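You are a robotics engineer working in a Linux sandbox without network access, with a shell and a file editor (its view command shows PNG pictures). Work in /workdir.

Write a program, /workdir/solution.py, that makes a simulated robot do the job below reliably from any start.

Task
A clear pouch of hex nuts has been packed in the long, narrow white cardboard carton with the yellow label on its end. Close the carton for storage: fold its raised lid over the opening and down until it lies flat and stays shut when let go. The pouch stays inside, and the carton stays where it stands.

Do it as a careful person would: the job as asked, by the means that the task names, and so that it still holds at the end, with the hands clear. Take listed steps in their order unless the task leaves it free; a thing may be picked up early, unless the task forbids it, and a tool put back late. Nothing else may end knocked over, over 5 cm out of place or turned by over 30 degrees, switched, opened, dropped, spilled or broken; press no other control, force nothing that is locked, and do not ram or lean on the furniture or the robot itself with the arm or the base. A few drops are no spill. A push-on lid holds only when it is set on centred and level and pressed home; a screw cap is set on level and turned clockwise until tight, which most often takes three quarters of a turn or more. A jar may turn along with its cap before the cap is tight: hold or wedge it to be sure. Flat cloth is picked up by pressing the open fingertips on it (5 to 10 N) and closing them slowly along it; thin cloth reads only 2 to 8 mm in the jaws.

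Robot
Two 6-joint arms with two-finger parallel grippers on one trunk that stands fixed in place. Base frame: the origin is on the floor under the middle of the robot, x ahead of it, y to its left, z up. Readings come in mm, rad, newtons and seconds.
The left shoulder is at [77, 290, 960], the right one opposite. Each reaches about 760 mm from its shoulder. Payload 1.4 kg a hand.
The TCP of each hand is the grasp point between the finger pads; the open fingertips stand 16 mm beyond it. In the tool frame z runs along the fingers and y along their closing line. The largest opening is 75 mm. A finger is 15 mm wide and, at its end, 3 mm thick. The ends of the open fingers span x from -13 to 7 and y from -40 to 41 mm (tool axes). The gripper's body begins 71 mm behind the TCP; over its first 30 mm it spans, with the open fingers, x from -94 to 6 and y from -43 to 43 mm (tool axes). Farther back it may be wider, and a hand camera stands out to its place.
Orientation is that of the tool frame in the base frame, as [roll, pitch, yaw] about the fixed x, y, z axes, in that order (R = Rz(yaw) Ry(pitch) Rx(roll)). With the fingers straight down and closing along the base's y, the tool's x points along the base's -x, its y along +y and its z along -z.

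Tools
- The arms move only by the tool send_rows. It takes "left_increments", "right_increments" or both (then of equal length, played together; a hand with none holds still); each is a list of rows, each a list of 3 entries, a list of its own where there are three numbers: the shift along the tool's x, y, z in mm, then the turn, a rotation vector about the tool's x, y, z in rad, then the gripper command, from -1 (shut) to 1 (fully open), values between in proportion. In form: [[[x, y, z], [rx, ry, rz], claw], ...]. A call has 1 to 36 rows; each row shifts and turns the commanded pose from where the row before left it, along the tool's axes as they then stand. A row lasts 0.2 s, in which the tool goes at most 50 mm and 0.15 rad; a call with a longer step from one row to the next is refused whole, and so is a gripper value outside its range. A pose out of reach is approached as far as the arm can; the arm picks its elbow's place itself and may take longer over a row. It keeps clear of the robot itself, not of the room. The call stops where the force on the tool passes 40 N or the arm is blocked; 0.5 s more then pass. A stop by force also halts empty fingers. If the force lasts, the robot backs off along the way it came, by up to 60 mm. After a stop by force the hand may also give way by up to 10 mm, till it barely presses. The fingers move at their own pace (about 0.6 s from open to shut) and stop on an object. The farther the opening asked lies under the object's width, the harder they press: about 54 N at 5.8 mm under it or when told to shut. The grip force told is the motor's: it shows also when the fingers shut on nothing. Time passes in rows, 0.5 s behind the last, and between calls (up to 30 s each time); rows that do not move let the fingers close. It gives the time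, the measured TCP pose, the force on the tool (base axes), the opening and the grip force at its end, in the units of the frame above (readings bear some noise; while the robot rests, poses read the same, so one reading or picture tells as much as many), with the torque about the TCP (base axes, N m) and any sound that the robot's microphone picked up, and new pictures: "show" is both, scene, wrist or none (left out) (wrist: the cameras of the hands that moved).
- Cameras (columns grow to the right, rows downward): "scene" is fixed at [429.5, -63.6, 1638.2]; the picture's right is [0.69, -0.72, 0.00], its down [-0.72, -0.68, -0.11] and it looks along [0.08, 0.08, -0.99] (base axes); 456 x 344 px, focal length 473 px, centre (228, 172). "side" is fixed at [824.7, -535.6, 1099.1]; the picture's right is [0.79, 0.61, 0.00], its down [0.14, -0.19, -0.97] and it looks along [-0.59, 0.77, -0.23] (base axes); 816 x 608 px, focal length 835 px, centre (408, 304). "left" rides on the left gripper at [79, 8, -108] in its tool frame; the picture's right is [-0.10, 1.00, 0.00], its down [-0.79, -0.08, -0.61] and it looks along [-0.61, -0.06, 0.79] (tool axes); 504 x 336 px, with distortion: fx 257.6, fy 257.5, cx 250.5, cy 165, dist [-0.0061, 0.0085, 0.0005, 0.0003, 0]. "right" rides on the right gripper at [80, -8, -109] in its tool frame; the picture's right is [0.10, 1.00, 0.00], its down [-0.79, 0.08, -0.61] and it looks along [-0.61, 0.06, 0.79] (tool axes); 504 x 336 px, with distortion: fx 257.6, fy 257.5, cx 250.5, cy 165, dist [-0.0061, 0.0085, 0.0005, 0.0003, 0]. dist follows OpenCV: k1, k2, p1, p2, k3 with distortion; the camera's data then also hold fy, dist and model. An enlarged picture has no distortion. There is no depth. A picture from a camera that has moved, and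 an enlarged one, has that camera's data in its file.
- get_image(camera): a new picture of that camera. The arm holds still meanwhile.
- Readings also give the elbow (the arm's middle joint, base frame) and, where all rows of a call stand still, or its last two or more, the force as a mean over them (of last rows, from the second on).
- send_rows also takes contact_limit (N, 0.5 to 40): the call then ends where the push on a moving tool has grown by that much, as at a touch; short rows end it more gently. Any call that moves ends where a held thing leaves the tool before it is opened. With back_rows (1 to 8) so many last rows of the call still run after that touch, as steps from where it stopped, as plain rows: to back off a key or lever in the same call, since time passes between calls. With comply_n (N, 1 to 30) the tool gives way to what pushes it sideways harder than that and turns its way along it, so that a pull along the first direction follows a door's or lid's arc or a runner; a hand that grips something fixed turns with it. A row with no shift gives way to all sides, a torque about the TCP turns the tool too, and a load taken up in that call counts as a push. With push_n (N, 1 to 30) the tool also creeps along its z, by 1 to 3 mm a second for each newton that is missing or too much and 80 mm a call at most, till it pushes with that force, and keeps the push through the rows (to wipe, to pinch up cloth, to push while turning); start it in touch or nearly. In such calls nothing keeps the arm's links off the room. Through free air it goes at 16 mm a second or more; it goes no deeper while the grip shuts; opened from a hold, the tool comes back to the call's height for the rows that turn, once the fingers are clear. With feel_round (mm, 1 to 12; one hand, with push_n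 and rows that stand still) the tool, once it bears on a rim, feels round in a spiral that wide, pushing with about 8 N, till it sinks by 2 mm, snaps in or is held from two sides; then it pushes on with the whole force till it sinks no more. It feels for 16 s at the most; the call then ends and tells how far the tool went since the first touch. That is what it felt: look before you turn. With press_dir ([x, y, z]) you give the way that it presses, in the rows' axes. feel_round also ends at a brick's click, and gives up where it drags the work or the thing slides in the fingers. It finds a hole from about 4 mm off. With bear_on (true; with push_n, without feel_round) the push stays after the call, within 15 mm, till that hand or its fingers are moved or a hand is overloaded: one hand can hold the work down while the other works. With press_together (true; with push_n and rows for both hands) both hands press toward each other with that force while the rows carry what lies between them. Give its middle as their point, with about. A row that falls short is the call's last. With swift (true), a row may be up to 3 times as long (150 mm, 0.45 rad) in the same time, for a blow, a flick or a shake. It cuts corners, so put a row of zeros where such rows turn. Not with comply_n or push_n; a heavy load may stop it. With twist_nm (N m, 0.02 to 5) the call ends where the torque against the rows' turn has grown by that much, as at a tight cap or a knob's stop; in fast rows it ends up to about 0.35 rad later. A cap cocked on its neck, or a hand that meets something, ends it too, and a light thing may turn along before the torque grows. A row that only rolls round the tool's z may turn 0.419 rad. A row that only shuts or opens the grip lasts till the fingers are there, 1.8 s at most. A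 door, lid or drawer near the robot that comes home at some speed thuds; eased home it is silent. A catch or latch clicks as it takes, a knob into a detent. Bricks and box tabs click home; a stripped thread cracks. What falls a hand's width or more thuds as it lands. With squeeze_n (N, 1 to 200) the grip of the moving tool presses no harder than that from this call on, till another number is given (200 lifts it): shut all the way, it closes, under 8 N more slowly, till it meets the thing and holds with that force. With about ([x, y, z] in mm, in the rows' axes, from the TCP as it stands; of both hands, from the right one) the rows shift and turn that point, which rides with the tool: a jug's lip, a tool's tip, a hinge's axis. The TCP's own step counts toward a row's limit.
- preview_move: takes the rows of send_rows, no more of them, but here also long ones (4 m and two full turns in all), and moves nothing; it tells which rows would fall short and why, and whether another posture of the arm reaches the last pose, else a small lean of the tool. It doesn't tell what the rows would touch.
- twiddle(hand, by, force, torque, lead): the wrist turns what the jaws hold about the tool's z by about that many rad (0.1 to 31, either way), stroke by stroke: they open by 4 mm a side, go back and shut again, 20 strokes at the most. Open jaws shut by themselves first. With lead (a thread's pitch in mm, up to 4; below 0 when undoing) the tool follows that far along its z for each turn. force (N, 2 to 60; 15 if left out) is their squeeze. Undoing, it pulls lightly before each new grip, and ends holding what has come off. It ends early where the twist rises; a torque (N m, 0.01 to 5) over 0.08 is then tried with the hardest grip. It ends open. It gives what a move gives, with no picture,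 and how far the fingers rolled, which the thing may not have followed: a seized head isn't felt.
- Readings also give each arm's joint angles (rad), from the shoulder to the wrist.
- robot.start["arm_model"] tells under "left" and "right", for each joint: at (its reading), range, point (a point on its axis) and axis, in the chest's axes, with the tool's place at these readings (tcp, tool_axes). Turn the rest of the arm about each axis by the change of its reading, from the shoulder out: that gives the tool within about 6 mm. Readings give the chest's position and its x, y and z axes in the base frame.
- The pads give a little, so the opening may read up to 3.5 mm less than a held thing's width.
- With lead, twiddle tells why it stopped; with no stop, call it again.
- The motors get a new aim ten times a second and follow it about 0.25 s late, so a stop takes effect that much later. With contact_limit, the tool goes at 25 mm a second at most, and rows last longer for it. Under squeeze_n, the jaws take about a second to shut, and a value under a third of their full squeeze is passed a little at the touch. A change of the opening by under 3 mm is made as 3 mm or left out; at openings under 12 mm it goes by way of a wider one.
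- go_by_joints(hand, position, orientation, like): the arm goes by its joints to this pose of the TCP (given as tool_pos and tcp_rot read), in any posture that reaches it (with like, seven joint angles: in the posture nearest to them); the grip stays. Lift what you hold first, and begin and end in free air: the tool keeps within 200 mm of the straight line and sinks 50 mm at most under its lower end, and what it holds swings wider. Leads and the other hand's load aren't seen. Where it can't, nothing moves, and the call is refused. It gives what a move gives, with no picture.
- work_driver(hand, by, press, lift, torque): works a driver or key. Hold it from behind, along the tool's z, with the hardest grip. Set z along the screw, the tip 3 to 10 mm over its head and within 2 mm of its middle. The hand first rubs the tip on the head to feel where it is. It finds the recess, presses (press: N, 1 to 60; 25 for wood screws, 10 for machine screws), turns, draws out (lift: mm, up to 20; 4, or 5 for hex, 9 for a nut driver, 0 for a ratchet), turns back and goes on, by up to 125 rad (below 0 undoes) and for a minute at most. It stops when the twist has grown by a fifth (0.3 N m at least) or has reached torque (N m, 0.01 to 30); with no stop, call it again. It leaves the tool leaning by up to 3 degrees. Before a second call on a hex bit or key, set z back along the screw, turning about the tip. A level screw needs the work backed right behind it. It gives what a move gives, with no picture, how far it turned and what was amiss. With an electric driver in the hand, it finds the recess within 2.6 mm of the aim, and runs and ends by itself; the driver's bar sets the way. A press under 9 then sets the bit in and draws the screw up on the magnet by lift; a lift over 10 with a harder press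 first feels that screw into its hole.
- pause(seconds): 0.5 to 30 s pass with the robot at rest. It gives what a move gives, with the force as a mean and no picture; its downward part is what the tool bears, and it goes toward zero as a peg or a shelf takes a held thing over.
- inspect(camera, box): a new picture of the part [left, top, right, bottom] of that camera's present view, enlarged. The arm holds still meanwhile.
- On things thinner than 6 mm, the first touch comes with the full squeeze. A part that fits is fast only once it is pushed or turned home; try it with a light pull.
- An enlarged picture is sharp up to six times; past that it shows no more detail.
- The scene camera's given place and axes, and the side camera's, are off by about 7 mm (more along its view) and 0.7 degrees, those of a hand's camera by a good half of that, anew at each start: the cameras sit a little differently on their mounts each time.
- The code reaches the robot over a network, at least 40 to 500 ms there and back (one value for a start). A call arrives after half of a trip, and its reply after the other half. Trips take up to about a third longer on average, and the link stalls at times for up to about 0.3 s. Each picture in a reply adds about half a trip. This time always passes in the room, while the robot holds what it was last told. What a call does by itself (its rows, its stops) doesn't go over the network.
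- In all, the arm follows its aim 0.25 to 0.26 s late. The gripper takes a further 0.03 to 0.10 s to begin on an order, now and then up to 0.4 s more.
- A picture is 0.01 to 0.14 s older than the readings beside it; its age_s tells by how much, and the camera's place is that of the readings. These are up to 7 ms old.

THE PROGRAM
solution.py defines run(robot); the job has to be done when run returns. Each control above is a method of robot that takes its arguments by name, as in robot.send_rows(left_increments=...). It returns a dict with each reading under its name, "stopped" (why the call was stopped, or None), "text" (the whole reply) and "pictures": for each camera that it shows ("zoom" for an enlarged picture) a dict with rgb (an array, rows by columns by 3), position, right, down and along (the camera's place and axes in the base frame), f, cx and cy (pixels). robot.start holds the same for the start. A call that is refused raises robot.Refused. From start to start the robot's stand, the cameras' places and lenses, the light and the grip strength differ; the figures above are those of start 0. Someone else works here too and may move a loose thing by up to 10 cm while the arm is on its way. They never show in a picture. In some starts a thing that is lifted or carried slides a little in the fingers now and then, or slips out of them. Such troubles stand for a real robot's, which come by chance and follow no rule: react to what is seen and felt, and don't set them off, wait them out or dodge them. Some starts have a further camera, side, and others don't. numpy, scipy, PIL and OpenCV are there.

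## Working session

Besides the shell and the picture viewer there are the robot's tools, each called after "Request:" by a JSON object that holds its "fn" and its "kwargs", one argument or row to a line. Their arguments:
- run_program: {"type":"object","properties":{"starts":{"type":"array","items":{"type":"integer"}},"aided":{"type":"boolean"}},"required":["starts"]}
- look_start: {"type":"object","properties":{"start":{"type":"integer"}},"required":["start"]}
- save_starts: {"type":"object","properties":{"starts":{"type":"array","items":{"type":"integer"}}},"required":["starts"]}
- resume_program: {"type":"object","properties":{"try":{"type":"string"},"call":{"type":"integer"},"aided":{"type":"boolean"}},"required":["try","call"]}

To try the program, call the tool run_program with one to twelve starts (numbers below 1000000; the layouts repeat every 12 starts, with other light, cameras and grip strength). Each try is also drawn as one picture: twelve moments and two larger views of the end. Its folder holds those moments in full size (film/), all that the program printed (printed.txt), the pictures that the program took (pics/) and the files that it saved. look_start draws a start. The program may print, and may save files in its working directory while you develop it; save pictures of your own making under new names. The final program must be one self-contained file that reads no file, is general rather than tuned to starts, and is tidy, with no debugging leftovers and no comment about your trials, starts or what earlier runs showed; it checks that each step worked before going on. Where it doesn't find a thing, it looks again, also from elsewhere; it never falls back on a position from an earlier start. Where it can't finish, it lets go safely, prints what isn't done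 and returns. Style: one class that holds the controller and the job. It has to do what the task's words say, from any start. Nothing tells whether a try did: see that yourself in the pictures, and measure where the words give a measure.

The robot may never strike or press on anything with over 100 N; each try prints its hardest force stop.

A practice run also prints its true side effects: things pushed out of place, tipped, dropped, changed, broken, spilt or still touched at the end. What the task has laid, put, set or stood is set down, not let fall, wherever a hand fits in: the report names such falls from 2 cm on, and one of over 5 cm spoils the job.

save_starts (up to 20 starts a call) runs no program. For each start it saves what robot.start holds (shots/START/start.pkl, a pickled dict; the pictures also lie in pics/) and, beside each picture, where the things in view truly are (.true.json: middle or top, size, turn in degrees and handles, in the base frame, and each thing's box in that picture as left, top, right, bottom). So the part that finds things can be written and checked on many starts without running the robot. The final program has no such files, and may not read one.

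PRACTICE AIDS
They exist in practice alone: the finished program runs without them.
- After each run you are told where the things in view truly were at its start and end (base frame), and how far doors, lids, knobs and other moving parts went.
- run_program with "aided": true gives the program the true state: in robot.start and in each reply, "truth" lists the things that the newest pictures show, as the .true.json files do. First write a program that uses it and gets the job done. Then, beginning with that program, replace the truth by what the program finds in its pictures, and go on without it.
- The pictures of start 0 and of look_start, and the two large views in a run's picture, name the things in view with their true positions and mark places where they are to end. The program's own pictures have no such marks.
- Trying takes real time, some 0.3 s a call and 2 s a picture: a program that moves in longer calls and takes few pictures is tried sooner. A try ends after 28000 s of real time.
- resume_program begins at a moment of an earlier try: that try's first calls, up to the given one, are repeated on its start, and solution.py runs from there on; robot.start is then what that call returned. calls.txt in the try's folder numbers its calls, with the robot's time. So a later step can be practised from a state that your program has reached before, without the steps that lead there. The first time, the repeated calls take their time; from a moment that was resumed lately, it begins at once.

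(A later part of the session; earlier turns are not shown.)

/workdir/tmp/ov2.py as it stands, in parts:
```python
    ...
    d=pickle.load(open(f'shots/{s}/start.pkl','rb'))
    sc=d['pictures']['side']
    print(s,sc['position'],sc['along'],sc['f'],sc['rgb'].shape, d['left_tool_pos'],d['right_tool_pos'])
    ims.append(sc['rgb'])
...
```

View /workdir/tmp/ov2.png

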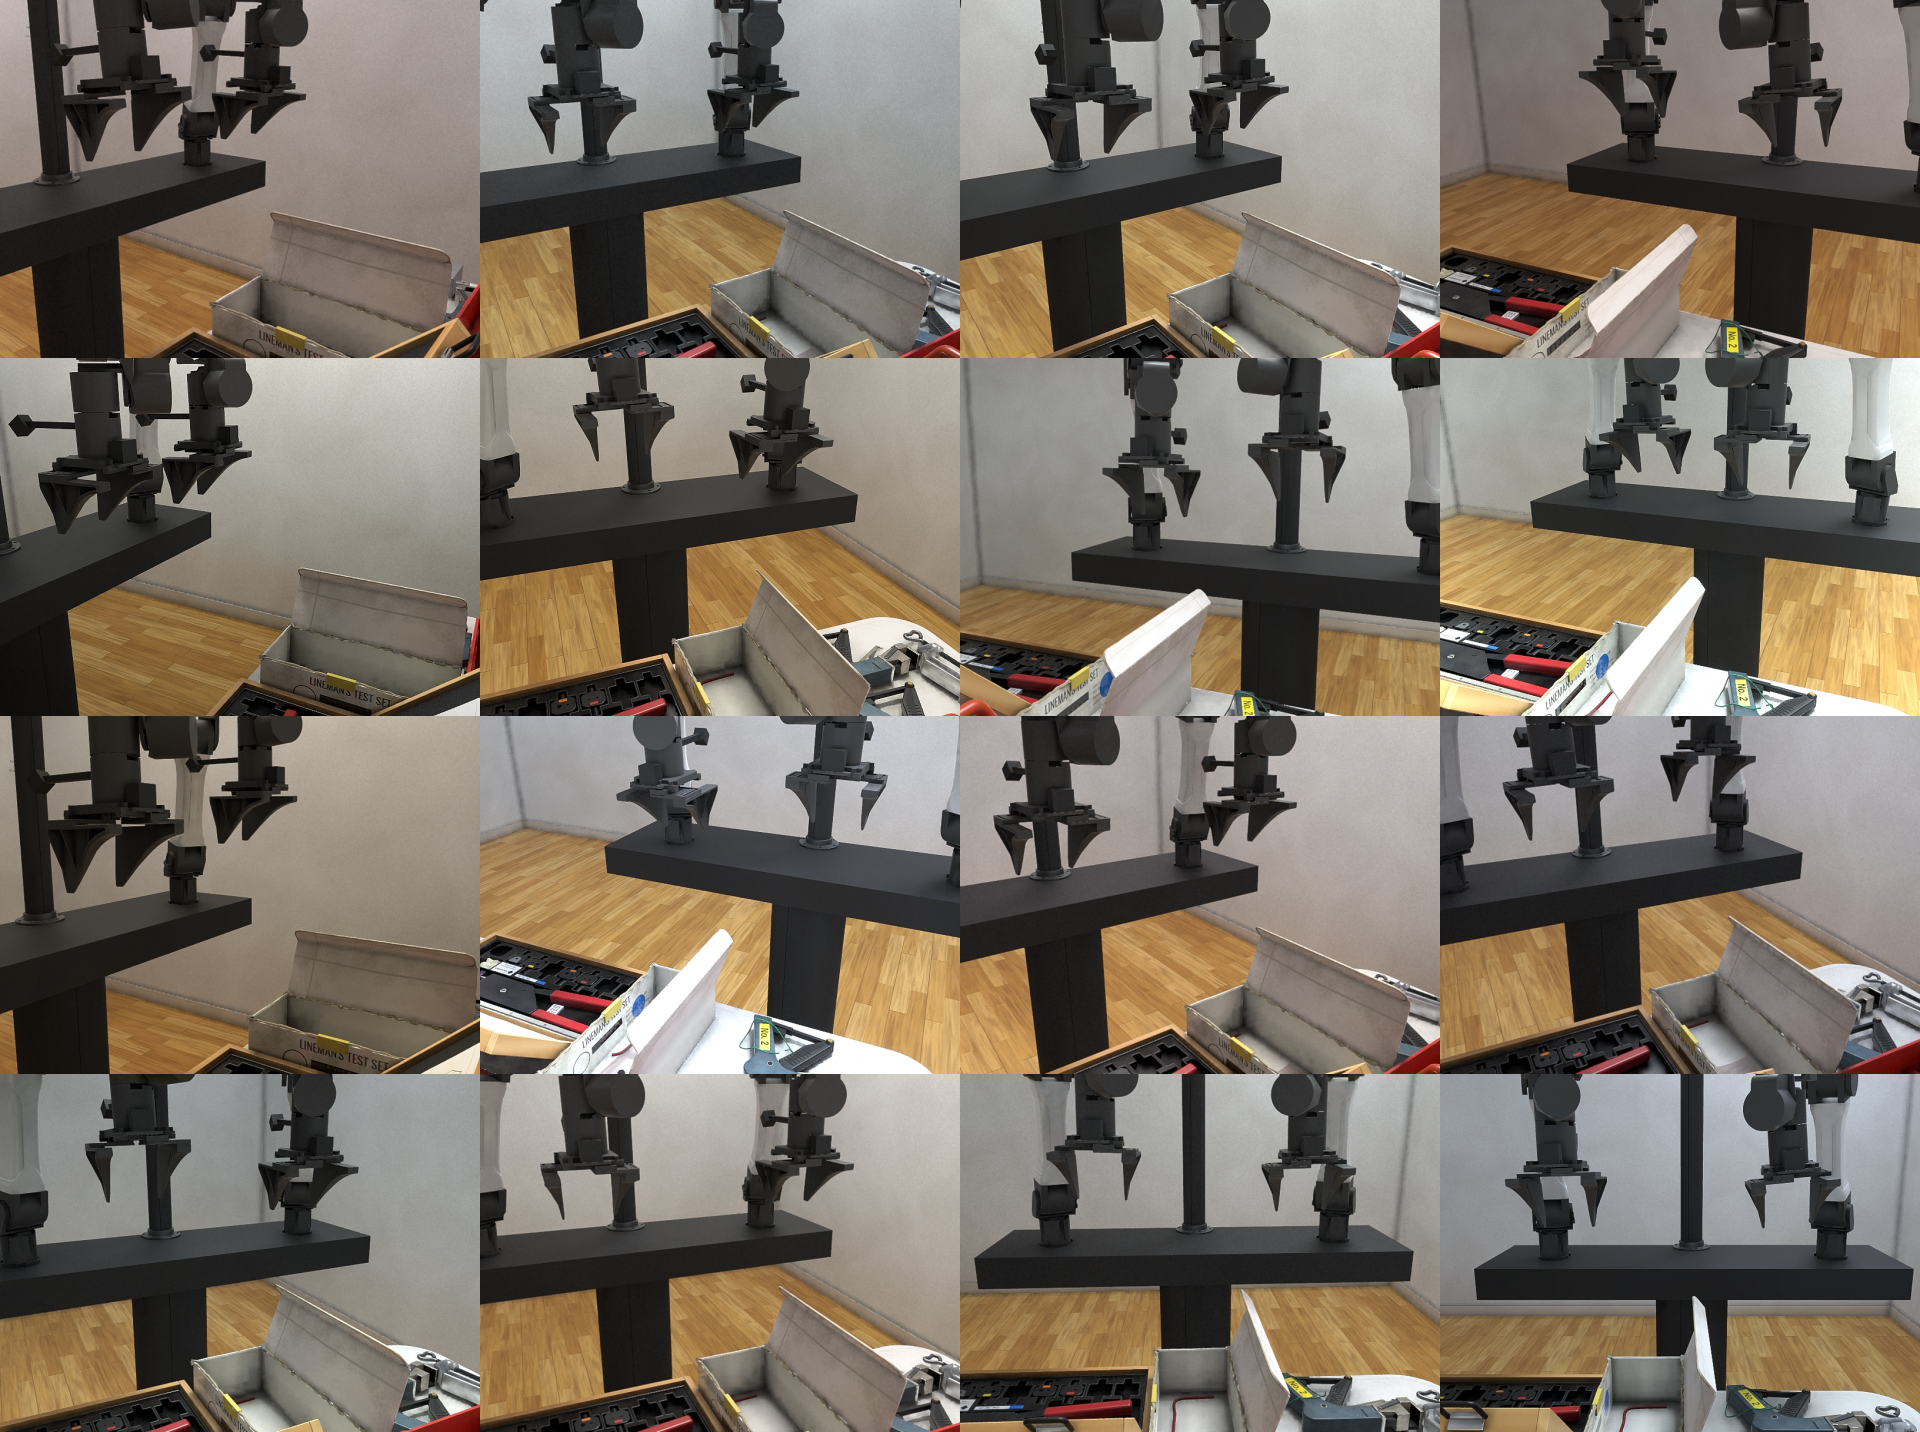

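```bash
cd /workdir; cat > lib.py <<'E'
import numpy as np, cv2, pickle, time
from scipy.spatial.transform import Rotation as Rot
np.set_printoptions(precision=1,suppress=True,linewidth=200)
def R_of(rpy): return Rot.from_euler('xyz',rpy).as_matrix()
DOWN=np.diag([-1.,1,-1])
def Rx(a): return Rot.from_euler('x',a,degrees=True).as_matrix()
def Ry(a): return Rot.from_euler('y',a,degrees=True).as_matrix()
def Rz(a): return Rot.from_euler('z',a,degrees=True).as_matrix()
class Ctl:
    def __init__(s,robot):
        s.r=robot; s.last=robot.start
        s.cmd={h:s.pose(h) for h in('left','right')}
        s.grip={'left':1.,'right':1.}
        s.n=0
    def pose(s,h): return np.array(s.last[h+'_tool_pos'],float),R_of(s.last[h+'_tcp_rot'])
    def rows(s,h,way,step=40,turn=0.12,grip=None):
        p,R=s.cmd[h]; out=[]
        g=s.grip[h] if grip is None else grip
        for q,Q in way:
            q=np.array(q,float)
            if Q is None: Q=R
            rv=Rot.from_matrix(R.T@Q).as_rotvec()
            n=max(1,int(np.ceil(max(np.linalg.norm(q-p)/step,np.linalg.norm(rv)/turn))))
            d=(q-p)/n
            for i in range(n):
                out.append([(R.T@d).tolist(),(rv/n).tolist(),g]); R=R@Rot.from_rotvec(rv/n).as_matrix()
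            p=q
        s.cmd[h]=(p,R); s.grip[h]=g
        return out
    def go(s,h,way,step=40,turn=0.12,grip=None,still=0,**kw):
        rows=s.rows(h,way,step,turn,grip)
        rows+=[[[0,0,0],[0,0,0],s.grip[h]]]*still
        for i in range(0,len(rows),36):
            s.last=s.r.send_rows(**{h+'_increments':rows[i:i+36]},**kw)
            if s.last['stopped']: print('STOP',s.last['stopped']); break
        s.rep(h)
        return s.last
    def rep(s,h):
        p,R=s.pose(h)
        print('t%.1f'%s.last['clock'],h,'cmd',s.cmd[h][0],'err',p-s.cmd[h][0],'rerr',np.degrees(Rot.from_matrix(R@s.cmd[h][1].T).as_rotvec()),'F',s.last[h+'_force'],'gap',s.last[h+'_finger_gap'], s.lid())
        for l in s.last['text'].split('\n'):
            if any(w in l.lower() for w in('sound','click','thud','short')): print('   ',l)
    def truth(s,rep=None):
        t=(rep or s.last).get('truth')
        if not t: return {}
        if isinstance(t,dict): t=t.get('things',[])
        return {x['name']:x for x in t}
    def lid(s):
        T=s.truth()
        return {k[:6]:(T[k].get('now'),T[k].get('pivot')) for k in('carton lid','outer fold of the carton lid') if k in T}
    def zoom(s,cam,P,half):
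        c=s.r.start['pictures'][cam]
        d=np.array(P)-c['position']; z=d@c['along']
        u=c['cx']+c['f']*(d@c['right'])/z; v=c['cy']+c['f']*(d@c['down'])/z
        h=half*c['f']/z; H,W=c['rgb'].shape[:2]
        box=[int(max(0,u-h)),int(max(0,v-h*.75)),int(min(W,u+h)),int(min(H,v+h*.75))]
        return s.r.inspect(camera=cam,box=box)
E
cat > mk.sh <<'E'
#!/bin/bash
cat /workdir/lib.py $1 > /workdir/solution.py
E
chmod +x mk.sh
cat > tmp/e1.py <<'E'
def run(robot):
    c=Ctl(robot)
    print(robot.start.keys()); print(type(robot.start['truth']))
    T=c.truth(); piv=np.array(T['carton lid']['pivot'])
    z=c.zoom('scene',piv+[0,-30,0],170); print(z['text'], z['pictures']['zoom']['rgb'].shape, {k:v for k,v in z['pictures']['zoom'].items() if k!='rgb'})
    c.zoom('side',piv+[0,-30,20],130)
    # right hand looks
    c.go('right',[(piv+[-180,-50,160],DOWN)],show='both')
    print(c.last['text'])
    c.go('right',[(piv+[-130,-50,150],DOWN@Ry(30))],show='both')
    c.go('right',[(piv+[-130,-50,150],DOWN@Ry(30))],show='both',grip=-1,still=4)
    c.go('right',[(piv+[-130,-50,150],DOWN@Ry(-30))],show='both',grip=-1,still=4)
    print(c.last['text'])
E
./mk.sh tmp/e1.py
```

```text
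(no output)
```

Request:
{"fn": "run_program", "kwargs": {
  "starts": [14],
  "aided": true
}}

```text
start 14: the program ran to its end; ended at 9 s after 6 calls; force stops 0; side effects: none; picture: runs/002_start14/film.png
truly, at the start (base frame, mm): carton lid middle [591.0, 45.0, 844.0], turned to 110.0 degrees (shut 0.0, open 240.0); green tie wire middle [505.0, 121.0, 758.0]; gun lever middle [504.0, 173.0, 753.0], turned to -0.0 degrees (shut 0.0, open 20.0); red marked die middle [491.0, -187.0, 757.0], turned -90.0 degrees; orange marked die middle [491.0, -223.0, 757.0], turned -90.0 degrees; outer fold of the carton lid middle [589.0, 51.0, 891.0], turned to 0.7 degrees (shut -58.0, open 150.0); wire hook middle [529.0, 213.0, 751.0], turned -56.0 degrees; termination gun middle [522.0, 177.0, 753.0], turned -90.0 degrees; yellow marked die middle [490.0, -298.0, 757.0], turned -90.0 degrees; crimp tool handle middle [539.0, -167.0, 759.0], turned to -0.0 degrees (shut 0.0, open 13.0); crimp tool case middle [527.0, -256.0, 755.0], turned -90.0 degrees; locator die middle [482.0, -337.0, 757.0], turned -90.0 degrees; clamp screw middle [547.0, 301.0, 756.0], turned to -0.0 degrees (shut 0.0, open 360.0); red jumper wire middle [531.0, -39.0, 745.0]; crimp gauge middle [566.0, -190.0, 753.0], turned -84.0 degrees; crimp tool middle [572.0, -255.0, 759.0], turned -90.0 degrees
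truly, at the end (base frame, mm): carton lid middle [591.0, 45.0, 844.0], turned to 110.0 degrees (shut 0.0, open 240.0); outer fold of the carton lid middle [589.0, 51.0, 891.0], turned to 0.7 degrees (shut -58.0, open 150.0); red marked die middle [491.0, -187.0, 757.0], turned -90.0 degrees; red jumper wire middle [531.0, -39.0, 745.0]; crimp tool handle middle [539.0, -167.0, 759.0], turned to -0.0 degrees (shut 0.0, open 13.0); orange marked die middle [491.0, -223.0, 757.0], turned -90.0 degrees; phone carton middle [593.0, -21.0, 775.0], turned -90.0 degrees; green tie wire middle [505.0, 121.0, 758.0]; gun lever middle [504.0, 173.0, 753.0], turned to -0.0 degrees (shut 0.0, open 20.0); crimp gauge middle [566.0, -190.0, 753.0], turned -84.0 degrees; crimp tool case middle [527.0, -256.0, 755.0], turned -90.0 degrees; wire hook middle [529.0, 213.0, 751.0], turned -56.0 degrees; yellow marked die middle [490.0, -298.0, 757.0], turned -90.0 degrees; termination gun middle [522.0, 177.0, 753.0], turned -90.0 degrees; bag of nuts middle [643.0, -21.0, 750.0], turned -90.0 degrees; locator die middle [482.0, -337.0, 757.0], turned -90.0 degrees
truly, parts that move: carton lid turns from 0 (shut) to 240 (open) degrees: 110 at the start, 110 to 110 on the way, 110 at the end; gun lever turns from 0 (shut) to 20 (open) degrees: -0 at the start, -0 to -0 on the way, -0 at the end; outer fold of the carton lid turns from -58 (shut) to 150 (open) degrees: 0.7 at the start, 0.7 to 0.7 on the way, 0.7 at the end; crimp tool handle turns from 0 (shut) to 13 (open) degrees: -0 at the start, -0 to -0 on the way, -0 at the end; clamp screw turns from 0 (shut) to 360 (open) degrees: -0 at the start, -0 to -0 on the way, -0 at the end
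w 4: joint 4 at its end (1 is at the shoulder); short by 21.0 mm and 0.0 rad)
clock: 1.8
left_tool_pos: [291.6, 159.7, 984.7]
left_tcp_rot: [-3.133, 0.0, 3.14]
left_force: [0.4, -1.2, -1.0]
left_torque: [-0.04, 0.0, 0.0]
left_finger_gap: 74.9
left_finger_force: 0.1
left_joint angles: [0.468, 0.138, 0.0, 1.66, 1.34, 1.562, 0.464]
left_elbow: [110.1, 274.9, 1222.0]
right_tool_pos: [374.5, -64.5, 982.1]
right_tcp_rot: [3.138, 0.014, -3.138]
right_force: [-4.4, -3.9, -2.1]
right_torque: [0.06, -0.04, 0.02]
right_finger_gap: 74.9
right_finger_force: 0.1
right_joint angles: [0.583, 0.644, 0.0, 0.96, 1.524, 1.576, 0.581]
right_elbow: [209.0, -202.0, 1170.8]
right hand out of reach, approached as far as the arm can: row 4 (row 4: joint 4 at its end (1 is at the shoulder); short by 21.0 mm and 0.0 rad)
right joints allow a turn about the tool's z of: [1.396, -0.175]
chest position: [0.0, 0.1, 960.0]
chest axes: [[1.0, 0.0, 0.0], [0.0, 1.0, 0.0], [0.0, 0.0, 1.0]]
t2.8 right cmd [460. -19. 958.] err [-85.3 -45.6  24. ] rerr [  0.3 -30.8   0.1] F [-1.8, -2.3, -1.3] gap 74.9 {'carton': (110.0, [590.0, 31.0, 808.0]), 'outer ': (0.7, [590.0, 58.0, 881.0])}
    right hand out of reach, approached as far as the arm can: row 1 (row 1: joint 4 at its end (1 is at the shoulder); short by 10.0 mm and 0.105 rad)
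t5.0 right cmd [460. -19. 958.] err [-86.1 -45.3  23. ] rerr [  0.1 -30.1   0.1] F [-4.7, -3.5, -2.2] gap 0.0 {'carton': (110.0, [590.0, 31.0, 808.0]), 'outer ': (0.7, [590.0, 58.0, 881.0])}
t8.4 right cmd [460. -19. 958.] err [-85.5 -43.5  18.5] rerr [  0.2 -29.4  -0.1] F [1.9, 1.7, 0.8] gap 0.0 {'carton': (110.0, [590.0, 31.0, 808.0]), 'outer ': (0.7, [590.0, 58.0, 881.0])}
clock: 8.4
left_tool_pos: [291.6, 159.6, 984.7]
left_tcp_rot: [-3.133, 0.0, 3.14]
left_force: [-0.7, 0.6, 0.3]
left_mean force: [-0.2, 0.17, -0.14]
left_torque: [0.01, 0.01, 0.0]
left_finger_gap: 74.9
left_finger_force: 0.1
left_joint angles: [0.468, 0.138, 0.0, 1.66, 1.34, 1.562, 0.464]
left_elbow: [110.1, 274.9, 1222.0]
right_tool_pos: [374.5, -62.5, 976.5]
right_tcp_rot: [3.133, 1.037, 3.133]
right_force: [1.9, 1.7, 0.8]
right_mean force: [2.2, 2.35, 0.14]
right_torque: [0.03, 0.06, 0.03]
right_finger_gap: 0.0
right_finger_force: 40.2
right_joint angles: [0.885, -0.033, 0.0, 2.145, 0.209, 2.3, 0.56]
right_elbow: [67.1, -291.2, 1224.1]
right joints allow a turn about the tool's z of: [1.396, -2.618]
chest position: [0.0, 0.1, 960.0]
chest axes: [[1.0, 0.0, 0.0], [0.0, 1.0, 0.0], [0.0, 0.0, 1.0]]
```

```bash
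cd /workdir; ls runs/002_start14 runs/002_start14/*/; head -c 2500 runs/002_start14/printed.txt; cat runs/002_start14/calls.txt | cut -c1-300
```

```text
runs/002_start14:
calls.txt
film
film.png
pics
printed.txt
solution.py

runs/002_start14/film/:
00_0s.png
01_0s.png
02_2s.png
03_2s.png
04_3s.png
05_3s.png
06_5s.png
07_5s.png
08_8s.png
09_8s.png
10_9s.png
11_9s.png

runs/002_start14/pics/:
000_left.json
000_left.png
000_right.json
000_right.png
000_scene.json
000_scene.png
000_side.json
000_side.png
001_zoom.json
001_zoom.png
002_zoom.json
002_zoom.png
003_right.json
003_right.png
003_scene.json
003_scene.png
004_right.json
004_right.png
004_scene.json
004_scene.png
005_right.json
005_right.png
005_scene.json
005_scene.png
006_right.json
006_right.png
006_scene.json
006_scene.png
dict_keys(['stopped', 'text', 'clock', 'left_tool_pos', 'left_tcp_rot', 'left_force', 'left_torque', 'left_finger_gap', 'left_finger_force', 'left_joint angles', 'left_elbow', 'right_tool_pos', 'right_tcp_rot', 'right_force', 'right_torque', 'right_finger_gap', 'right_finger_force', 'right_joint angles', 'right_elbow', 'chest position', 'chest axes', 'truth', 'pictures', 'arm_model'])
<class 'list'>
2.21 times; it has an f, cx and cy of its own (344, 456, 3) {'position': array([ 590.8, -220.1, 1578.7]), 'right': array([0.9, 0.4, 0. ]), 'down': array([ 0.4, -0.8, -0.4]), 'along': array([-0.2,  0.4, -0.9]), 'f': 1046.1, 'cx': 99.6, 'cy': -29.4, 'age_s': 0.07}
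t1.8 right cmd [410. -19. 968.] err [-35.5 -45.5  14.1] rerr [ 0.2 -0.8  0.2] F [-4.4, -3.9, -2.1] gap 74.9 {'carton': (110.0, [590.0, 31.0, 808.0]), 'outer ': (0.7, [590.0, 58.0, 881.0])}
    right hand out of reach, approached as far as the arm can: row 4 (row 4: joint 4 at its end (1 is at the shoulder); short by 21.0 mm and 0.0 rad)
clock: 1.8
left_tool_pos: [291.6, 159.7, 984.7]
left_tcp_rot: [-3.133, 0.0, 3.14]
left_force: [0.4, -1.2, -1.0]
left_torque: [-0.04, 0.0, 0.0]
left_finger_gap: 74.9
left_finger_force: 0.1
left_joint angles: [0.468, 0.138, 0.0, 1.66, 1.34, 1.562, 0.464]
left_elbow: [110.1, 274.9, 1222.0]
right_tool_pos: [374.5, -64.5, 982.1]
right_tcp_rot: [3.138, 0.014, -3.138]
right_force: [-4.4, -3.9, -2.1]
right_torque: [0.06, -0.04, 0.02]
right_finger_gap: 74.9
right_finger_force: 0.1
right_joint angles: [0.583, 0.644, 0.0, 0.96, 1.524, 1.576, 0.581]
right_elbow: [209.0, -202.0, 1170.8]
right hand out of reach, approached as far as the arm can: row 4 (row 4: joint 4 at its end (1 is at the shoulder); short by 21.0 mm and 0.0 rad)
right joints allow a turn about the tool's z of: [1.396, -0.175]
chest position: [0.0, 0.1, 960.0]
chest axes: [[1.0, 0.0, 0.0], [0.0, 1.0, 0.0], [0.0, 0.0, 1.0]]
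t2.8 right cmd [460. -19. 958.] err [-85.3 -45.6  24. ] rerr [  0.3 -30.8   0.1] F [-1.8, -2.3, -1.3] gap 74.9 {'carton': (110.0, [590.0, 31.0, 808.0]), 'outer ': (0.7, [590.0, 58.0, 881.0])}
    right hand out of reach, approached as far as the arm can: row 1 (row 1: joint 4 at its end (1 is at the shoulder); short by 10.0 mm and 0.105 rad)
t5.0 right cmd [460. -19. 958.] err [-86.1 -45.3  23. ] rerr [  0.1 -30.1   0.1] F [-4.7, -3.5, -2.2] gap 0.0 {'carton': (110.0, [590.0, 31.0, 808.0]), 'outer ': (0.7, [590.0, 58.0, 881.0])}
t8.4 right cmd [460. -19. 958.] err [-85.5 -43.5  18.5] rerr [  0.2 -21 0.1 s inspect
2 0.3 s inspect
3 1.8 s send_rows
4 2.8 s send_rows
5 5.0 s send_rows
6 8.4 s send_rows
```

View /workdir/runs/002_start14/film.png

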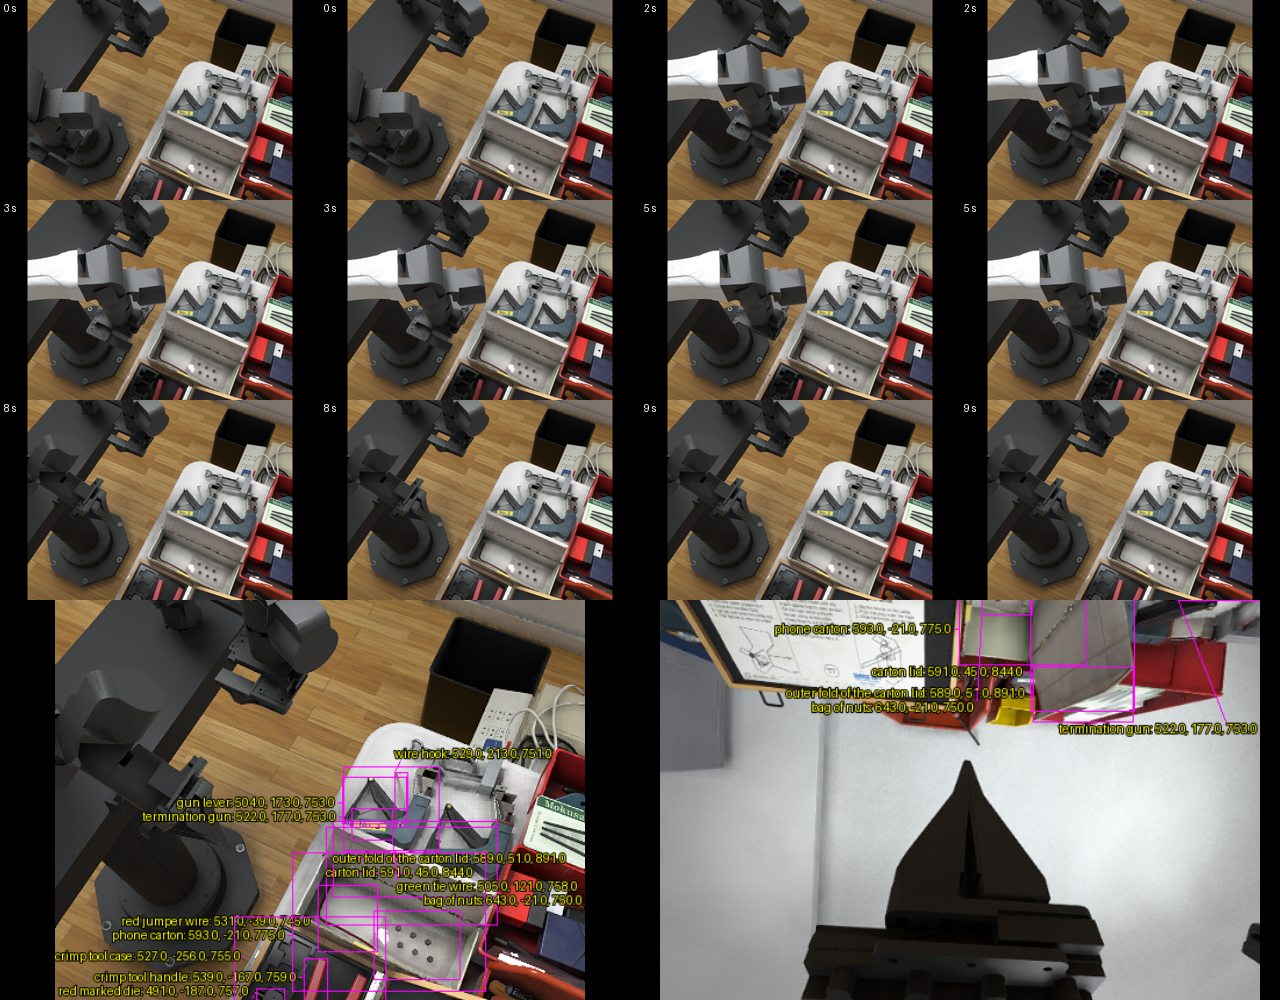

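```bash
cd /workdir; cat > tile.py <<'E'
import sys, cv2, numpy as np
# tile.py out cols width files...
out,cols,w=sys.argv[1],int(sys.argv[2]),int(sys.argv[3])
ims=[]
for f in sys.argv[4:]:
    i=cv2.imread(f); h=int(w*0.75)
    s=min(w/i.shape[1],h/i.shape[0]); i=cv2.resize(i,None,fx=s,fy=s,interpolation=cv2.INTER_AREA if s<1 else cv2.INTER_CUBIC)
    c=np.zeros((h,w,3),np.uint8); c[:i.shape[0],:i.shape[1]]=i[:h,:w]
    cv2.putText(c,f.split('/')[-1][:-4]+' '+(f.split('/')[1] if f.count('/')>1 else ''),(4,14),0,0.45,(0,255,255),1); ims.append(c)
while len(ims)%cols: ims.append(np.zeros_like(ims[0]))
cv2.imwrite(out,np.vstack([np.hstack(ims[i:i+cols]) for i in range(0,len(ims),cols)]))
E
python3 tile.py tmp/t.png 2 800 runs/002_start14/pics/{001_zoom,002_zoom,003_right,005_right}.png
```

```text
(no output)
```

View /workdir/tmp/t.png

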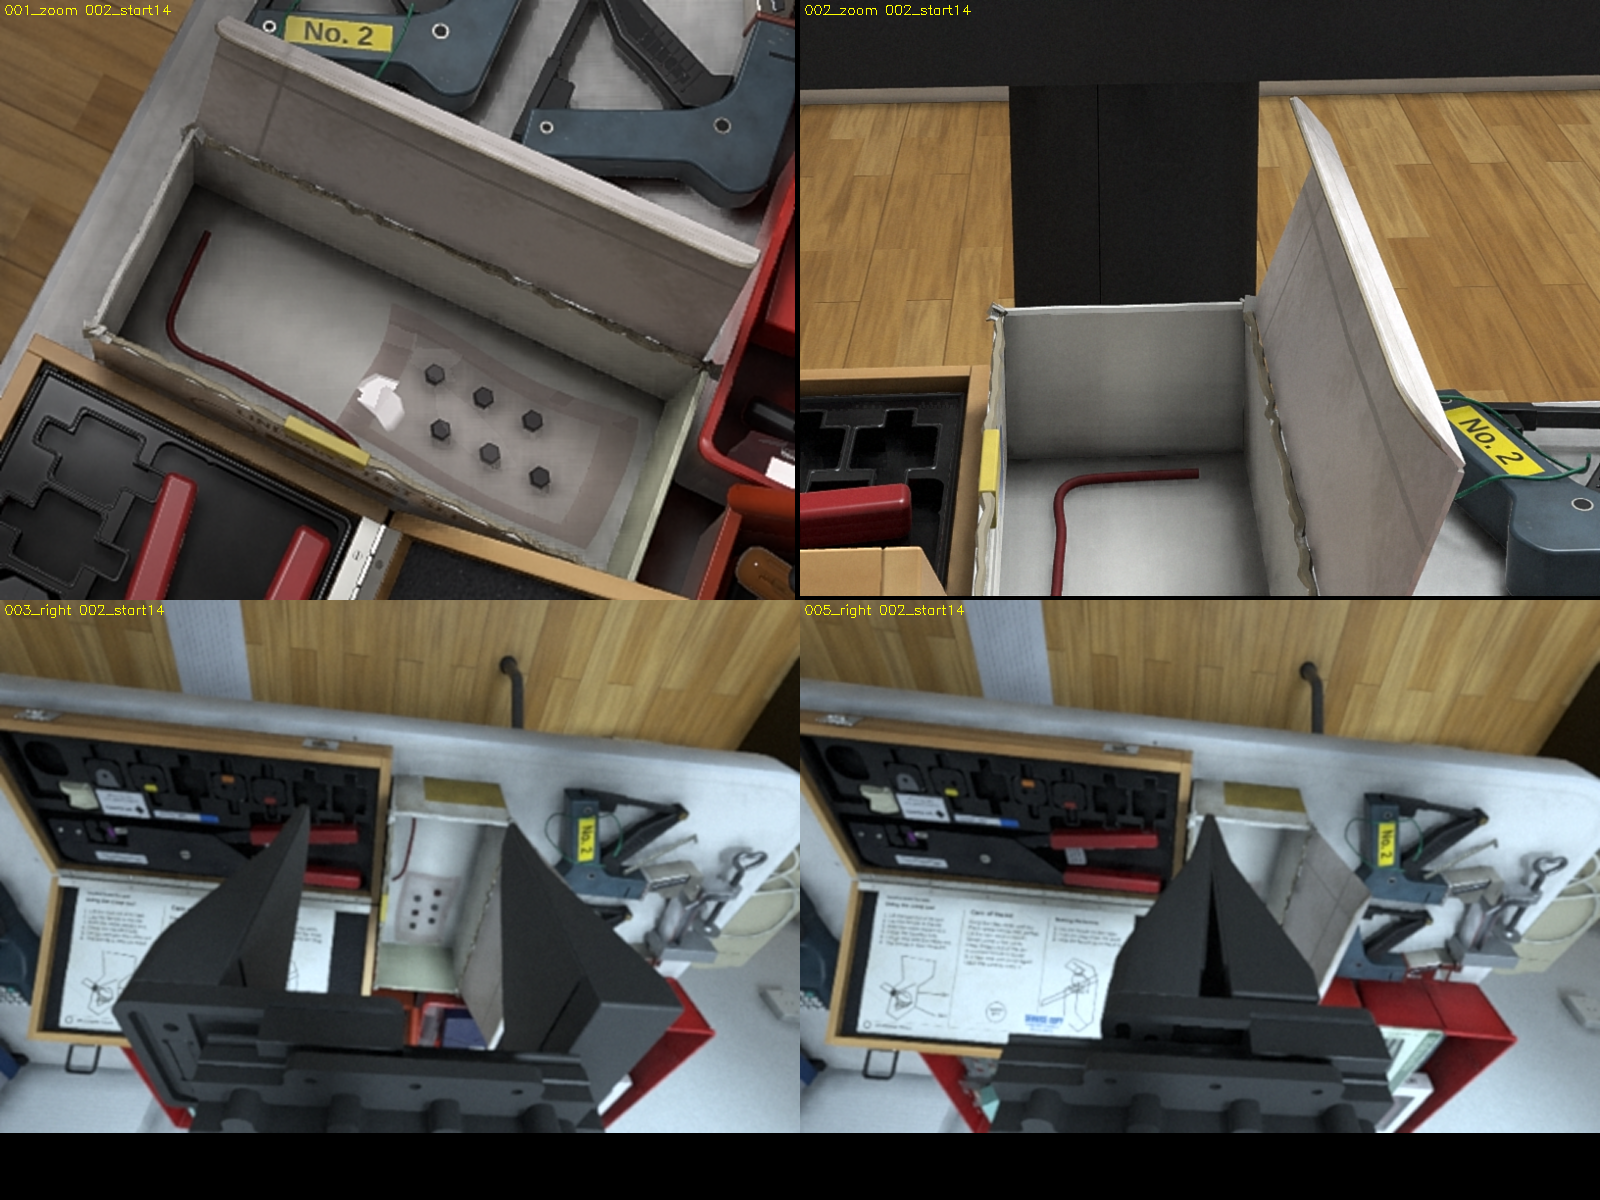

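```bash
cd /workdir; cat > kin.py <<'E'
import numpy as np, pickle
from lib import *
from scipy.optimize import least_squares
D=pickle.load(open('/workdir/shots/0/start.pkl','rb'))
def fk(h,q,pts=False):
    m=D['arm_model'][h]; R=np.eye(3); t=np.zeros(3); P=[]
    for i in range(7):
        a=np.array(m['axis'][i]); p=np.array(m['point'][i])
        P.append(R@p+t+[0,0,960])
        if np.linalg.norm(a)<.5: continue
        Q=Rot.from_rotvec(a/np.linalg.norm(a)*(q[i]-m['at'][i])).as_matrix()
        t=R@(p-Q@p)+t; R=R@Q
    r=(R@np.array(m['tcp'])+t+[0,0,960],R@np.array(m['tool_axes']).T)
    return r+(np.array(P),) if pts else r
I=[0,1,3,4,5,6]
def ik(h,p,R,q0=None):
    m=D['arm_model'][h]; rg=np.array(m['range'])[I]
    def full(x): q=np.zeros(7); q[I]=x; return q
    def f(x):
        a,A=fk(h,full(x)); return np.r_[a-p,200*Rot.from_matrix(A@R.T).as_rotvec()]
    x0=np.array(m['at'] if q0 is None else q0)[I]
    r=least_squares(f,np.clip(x0,rg[:,0]+1e-3,rg[:,1]-1e-3),bounds=(rg[:,0],rg[:,1]))
    marg=np.min(np.minimum(r.x-rg[:,0],rg[:,1]-r.x))
    return full(r.x),np.linalg.norm(r.fun),marg
if __name__=='__main__':
    print(fk('right',[0.885, -0.033, 0.0, 2.145, 0.209, 2.3, 0.56]))
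    np.set_printoptions(precision=2)
    for h in('left','right'):
      for p in([590,30,870],[590,-90,820],[640,130,870],[640,0,820],[540,-90,820]):
        for tilt in(0,15,30,45,60):
            sh=np.array([60,300 if h=='left' else -300])
            az=np.degrees(np.arctan2(p[1]-sh[1],p[0]-sh[0]))
            o=[]
            for yaw in (0,az):
                q,e,mg=ik(h,np.array(p),Rz(yaw)@DOWN@Ry(-tilt)); o.append('e%5.1f m%.2f %s'%(e,mg,q[I]))
            print(h,p,tilt,*o)
E
python3 kin.py
```

```text
(array([374.8, -62.7, 976.2]), array([[-0.5,  0. ,  0.9],
       [ 0. ,  1. ,  0. ],
       [-0.9,  0. , -0.5]]))
left [590, 30, 870] 0 e 75.4 m0.20 [0.44 1.3  0.24 1.31 1.57 0.46] e 78.4 m0.20 [0.47 1.3  0.24 1.3  1.57 0.  ]
left [590, 30, 870] 15 e 39.2 m0.20 [0.47 1.29 0.24 1.22 1.69 0.45] e 38.0 m0.20 [0.47 1.29 0.24 1.2  1.57 0.  ]
left [590, 30, 870] 30 e  3.2 m0.20 [0.51 1.3  0.24 1.13 1.82 0.45] e  0.0 m0.45 [0.47 1.17 0.49 0.96 1.57 0.  ]
left [590, 30, 870] 45 e  0.0 m1.10 [0.55 0.89 1.13 0.42 1.95 0.41] e  0.0 m1.23 [0.47 0.82 1.27 0.27 1.57 0.  ]
left [590, 30, 870] 60 e  0.0 m1.04 [ 0.58  0.77  1.51 -0.11  2.07  0.32] e  0.0 m1.27 [ 0.47  0.72  1.64 -0.26  1.57  0.  ]
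left [590, -90, 820] 0 e105.3 m0.20 [0.59 1.41 0.24 1.09 1.57 0.64] e110.6 m0.20 [0.63 1.41 0.24 1.07 1.57 0.  ]
left [590, -90, 820] 15 e 72.5 m0.20 [0.63 1.41 0.24 1.   1.72 0.6 ] e 70.3 m0.20 [0.63 1.41 0.24 0.96 1.57 0.  ]
left [590, -90, 820] 30 e 40.2 m0.20 [0.68 1.42 0.24 0.9  1.88 0.57] e 30.3 m0.20 [0.63 1.42 0.24 0.84 1.57 0.  ]
left [590, -90, 820] 45 e  9.2 m0.20 [0.72 1.45 0.24 0.77 2.05 0.54] e  0.0 m0.66 [0.63 1.23 0.7  0.43 1.57 0.  ]
left [590, -90, 820] 60 e  0.0 m0.87 [0.76 1.19 0.91 0.15 2.21 0.45] e  0.0 m1.02 [ 0.63  1.04  1.25 -0.19  1.57  0.  ]
left [640, 130, 870] 0 e 83.1 m0.20 [0.26 1.3  0.24 1.28 1.57 0.28] e 84.3 m0.20 [0.29 1.3  0.24 1.28 1.57 0.  ]
left [640, 130, 870] 15 e 44.3 m0.20 [0.29 1.3  0.24 1.18 1.64 0.27] e 43.8 m0.20 [0.29 1.3  0.24 1.17 1.57 0.  ]
left [640, 130, 870] 30 e  5.4 m0.20 [0.31 1.3  0.24 1.08 1.72 0.27] e  3.3 m0.20 [0.29 1.3  0.24 1.07 1.57 0.  ]
left [640, 130, 870] 45 e  0.0 m1.10 [0.33 0.89 1.14 0.36 1.8  0.24] e  0.0 m1.15 [0.29 0.86 1.19 0.3  1.57 0.  ]
left [640, 130, 870] 60 e  0.0 m1.23 [ 0.36  0.77  1.54 -0.18  1.88  0.18] e  0.0 m1.30 [ 0.29  0.75  1.58 -0.24  1.57  0.  ]
left [640, 0, 820] 0 e104.4 m0.20 [0.45 1.4  0.24 1.09 1.57 0.48] e107.5 m0.20 [0.48 1.4  0.24 1.08 1.57 0.  ]
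left [640, 0, 820] 15 e 68.3 m0.20 [0.48 1.41 0.24 1.   1.69 0.45] e 67.1 m0.20 [0.48 1.41 0.24 0.97 1.57 0.  ]
left [640, 0, 820] 30 e 32.7 m0.20 [0.51 1.42 0.24 0.89 1.81 0.43] e 27.1 m0.20 [0.48 1.42 0.24 0.86 1.57 0.  ]
left [640, 0, 820] 45 e  0.0 m0.41 [0.55 1.34 0.44 0.65 1.95 0.41] e  0.0 m0.74 [0.48 1.19 0.77 0.39 1.57 0.  ]
left [640, 0, 820] 60 e  0.0 m0.97 [ 0.58  1.09  1.12 -0.04  2.07  0.32] e  0.0 m1.04 [ 0.48  1.02  1.29 -0.21  1.57  0.  ]
left [540, -90, 820] 0 e 79.8 m0.20 [0.64 1.39 0.24 1.2  1.57 0.67] e 85.9 m0.20 [0.68 1.39 0.24 1.18 1.57 0.  ]
left [540, -90, 820] 15 e 48.0 m0.20 [0.68 1.39 0.24 1.12 1.73 0.66] e 45.4 m0.20 [0.68 1.39 0.24 1.07 1.57 0.  ]
left [540, -90, 820] 30 e 16.9 m0.20 [0.73 1.4  0.24 1.03 1.91 0.64] e  5.1 m0.20 [0.68 1.4  0.24 0.96 1.57 0.  ]
left [540, -90, 820] 45 e  0.0 m0.77 [0.78 1.16 0.8  0.56 2.09 0.61] e  0.0 m1.06 [0.68 1.   1.15 0.21 1.57 0.  ]
left [540, -90, 820] 60 e  0.0 m0.84 [0.83 1.02 1.23 0.02 2.26 0.5 ] e  0.0 m1.16 [ 0.68  0.9   1.53 -0.33  1.57  0.  ]
right [590, 30, 870] 0 e 92.4 m0.21 [0.52 1.31 0.24 1.24 1.57 0.55] e 96.6 m0.21 [ 0.56  1.31  0.24  1.22  1.57 -0.  ]
right [590, 30, 870] 15 e 57.8 m0.21 [0.56 1.31 0.24 1.15 1.71 0.53] e 56.1 m0.21 [ 0.56  1.31  0.24  1.12  1.57 -0.  ]
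right [590, 30, 870] 30 e 23.5 m0.21 [0.6  1.31 0.24 1.05 1.85 0.51] e 15.6 m0.21 [ 0.56  1.31  0.24  1.01  1.57 -0.  ]
right [590, 30, 870] 45 e  0.0 m0.70 [0.64 1.09 0.74 0.63 2.01 0.48] e  0.0 m0.97 [ 0.56  0.96  1.01  0.39  1.57 -0.  ]
right [590, 30, 870] 60 e  0.0 m0.96 [0.68 0.91 1.25 0.05 2.15 0.38] e  0.0 m1.24 [ 0.56  0.82  1.46 -0.18  1.57 -0.  ]
right [590, -90, 820] 0 e 53.9 m0.21 [0.35 1.38 0.24 1.31 1.57 0.36] e 55.8 m0.21 [ 0.38  1.38  0.24  1.31  1.57 -0.  ]
right [590, -90, 820] 15 e 16.2 m0.21 [0.38 1.38 0.24 1.22 1.67 0.36] e 15.4 m0.21 [ 0.38  1.38  0.24  1.2   1.57 -0.  ]
right [590, -90, 820] 30 e  0.0 m0.87 [0.41 1.03 0.97 0.66 1.77 0.36] e  0.0 m0.94 [ 0.38  1.    1.03  0.59  1.57 -0.  ]
right [590, -90, 820] 45 e  0.0 m1.22 [0.44 0.84 1.44 0.13 1.88 0.32] e  0.0 m1.25 [ 0.38  0.81  1.51  0.04  1.57 -0.  ]
right [590, -90, 820] 60 e  0.0 m1.13 [ 0.48  0.78  1.74 -0.38  1.98  0.25] e  0.0 m1.06 [ 0.38  0.76  1.81 -0.48  1.57 -0.  ]
right [640, 130, 870] 0 e151.4 m0.21 [0.6  1.36 0.24 0.97 1.58 0.66] e156.8 m0.21 [ 0.64  1.35  0.24  0.95  1.57 -0.  ]
right [640, 130, 870] 15 e119.0 m0.21 [0.64 1.36 0.24 0.87 1.72 0.6 ] e116.9 m0.21 [ 0.64  1.36  0.24  0.83  1.57 -0.  ]
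right [640, 130, 870] 30 e 87.0 m0.21 [0.67 1.38 0.24 0.76 1.87 0.54] e 77.6 m0.21 [ 0.64  1.38  0.24  0.71  1.57 -0.  ]
right [640, 130, 870] 45 e 56.0 m0.21 [0.71 1.41 0.24 0.62 2.02 0.47] e 39.4 m0.21 [ 0.64  1.41  0.24  0.57  1.57 -0.  ]
right [640, 130, 870] 60 e 27.2 m0.21 [0.75 1.46 0.24 0.43 2.17 0.39] e  3.1 m0.21 [ 0.64  1.44  0.24  0.4   1.57 -0.  ]
right [640, 0, 820] 0 e104.5 m0.21 [0.45 1.4  0.24 1.09 1.57 0.48] e107.6 m0.21 [ 0.48  1.4   0.24  1.08  1.57 -0.  ]
right [640, 0, 820] 15 e 68.4 m0.21 [0.48 1.41 0.24 1.   1.69 0.45] e 67.2 m0.21 [ 0.48  1.41  0.24  0.97  1.57 -0.  ]
right [640, 0, 820] 30 e 32.8 m0.21 [0.51 1.42 0.24 0.89 1.81 0.43] e 27.1 m0.21 [ 0.48  1.42  0.24  0.86  1.57 -0.  ]
right [640, 0, 820] 45 e  0.0 m0.41 [0.55 1.35 0.44 0.65 1.95 0.41] e  0.0 m0.74 [ 0.48  1.19  0.77  0.4   1.57 -0.  ]
right [640, 0, 820] 60 e  0.0 m0.97 [ 0.58  1.09  1.12 -0.04  2.07  0.32] e  0.0 m1.04 [ 0.48  1.02  1.29 -0.21  1.57 -0.  ]
right [540, -90, 820] 0 e 24.4 m0.10 [0.38 1.38 0.24 1.43 1.57 0.39] e 26.7 m0.11 [ 0.41  1.38  0.24  1.42  1.57 -0.  ]
right [540, -90, 820] 15 e  0.0 m0.52 [0.41 1.09 0.79 1.02 1.67 0.4 ] e  0.0 m0.55 [ 0.41  1.08  0.81  0.99  1.57 -0.  ]
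right [540, -90, 820] 30 e  0.0 m1.04 [0.45 0.82 1.35 0.49 1.79 0.4 ] e  0.0 m1.11 [ 0.41  0.79  1.4   0.42  1.57 -0.  ]
right [540, -90, 820] 45 e  0.0 m1.20 [0.49 0.69 1.71 0.02 1.91 0.36] e  0.0 m1.27 [ 0.41  0.66  1.78 -0.08  1.57 -0.  ]
right [540, -90, 820] 60 e  0.0 m1.06 [ 0.53  0.66  1.97 -0.48  2.02  0.29] e  0.0 m0.94 [ 0.41  0.64  2.05 -0.59  1.57 -0.  ]
```

```bash
cd /workdir; cat > tmp/e2.py <<'E'
TIP=np.array([-3,0,16.])
def run(robot):
    c=Ctl(robot)
    T=c.truth(); piv=np.array(T['carton lid']['pivot'])
    R=Rz(-30)@DOWN@Ry(-45)
    def at(ang,r,off=3,dx=0):
        a=np.radians(ang)
        tip=piv+np.array([dx,-r*np.cos(a)+off*np.sin(a),r*np.sin(a)+off*np.cos(a)])
        return (tip-R@TIP,R)
    p0=c.cmd['left'][0]
    c.go('left',[(p0+[30,20,0],R)],grip=-1)
    c.go('left',[(at(135,65)[0]+[-30,20,90],R),at(135,65)],step=25,show='both')
    c.zoom('side',piv+[0,-30,20],150)
    prev=135
    for a in(90,60,30,10,0):
        c.go('left',[at(b,62) for b in np.linspace(prev,a,8)[1:]],show='scene'); prev=a
        c.zoom('side',piv+[0,-30,20],150)
    c.go('left',[at(0,62,-5)],step=2,show='scene',still=3)
    c.zoom('side',piv+[0,-30,20],150)
    c.go('left',[at(0,62,100)],step=10,show='scene')
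    c.zoom('side',piv+[0,-30,20],150)
    for i in range(3):
        robot.pause(seconds=3)
        c.last=robot.get_image(camera='scene'); print(c.lid())
E
./mk.sh tmp/e2.py
```

```text
(no output)
```

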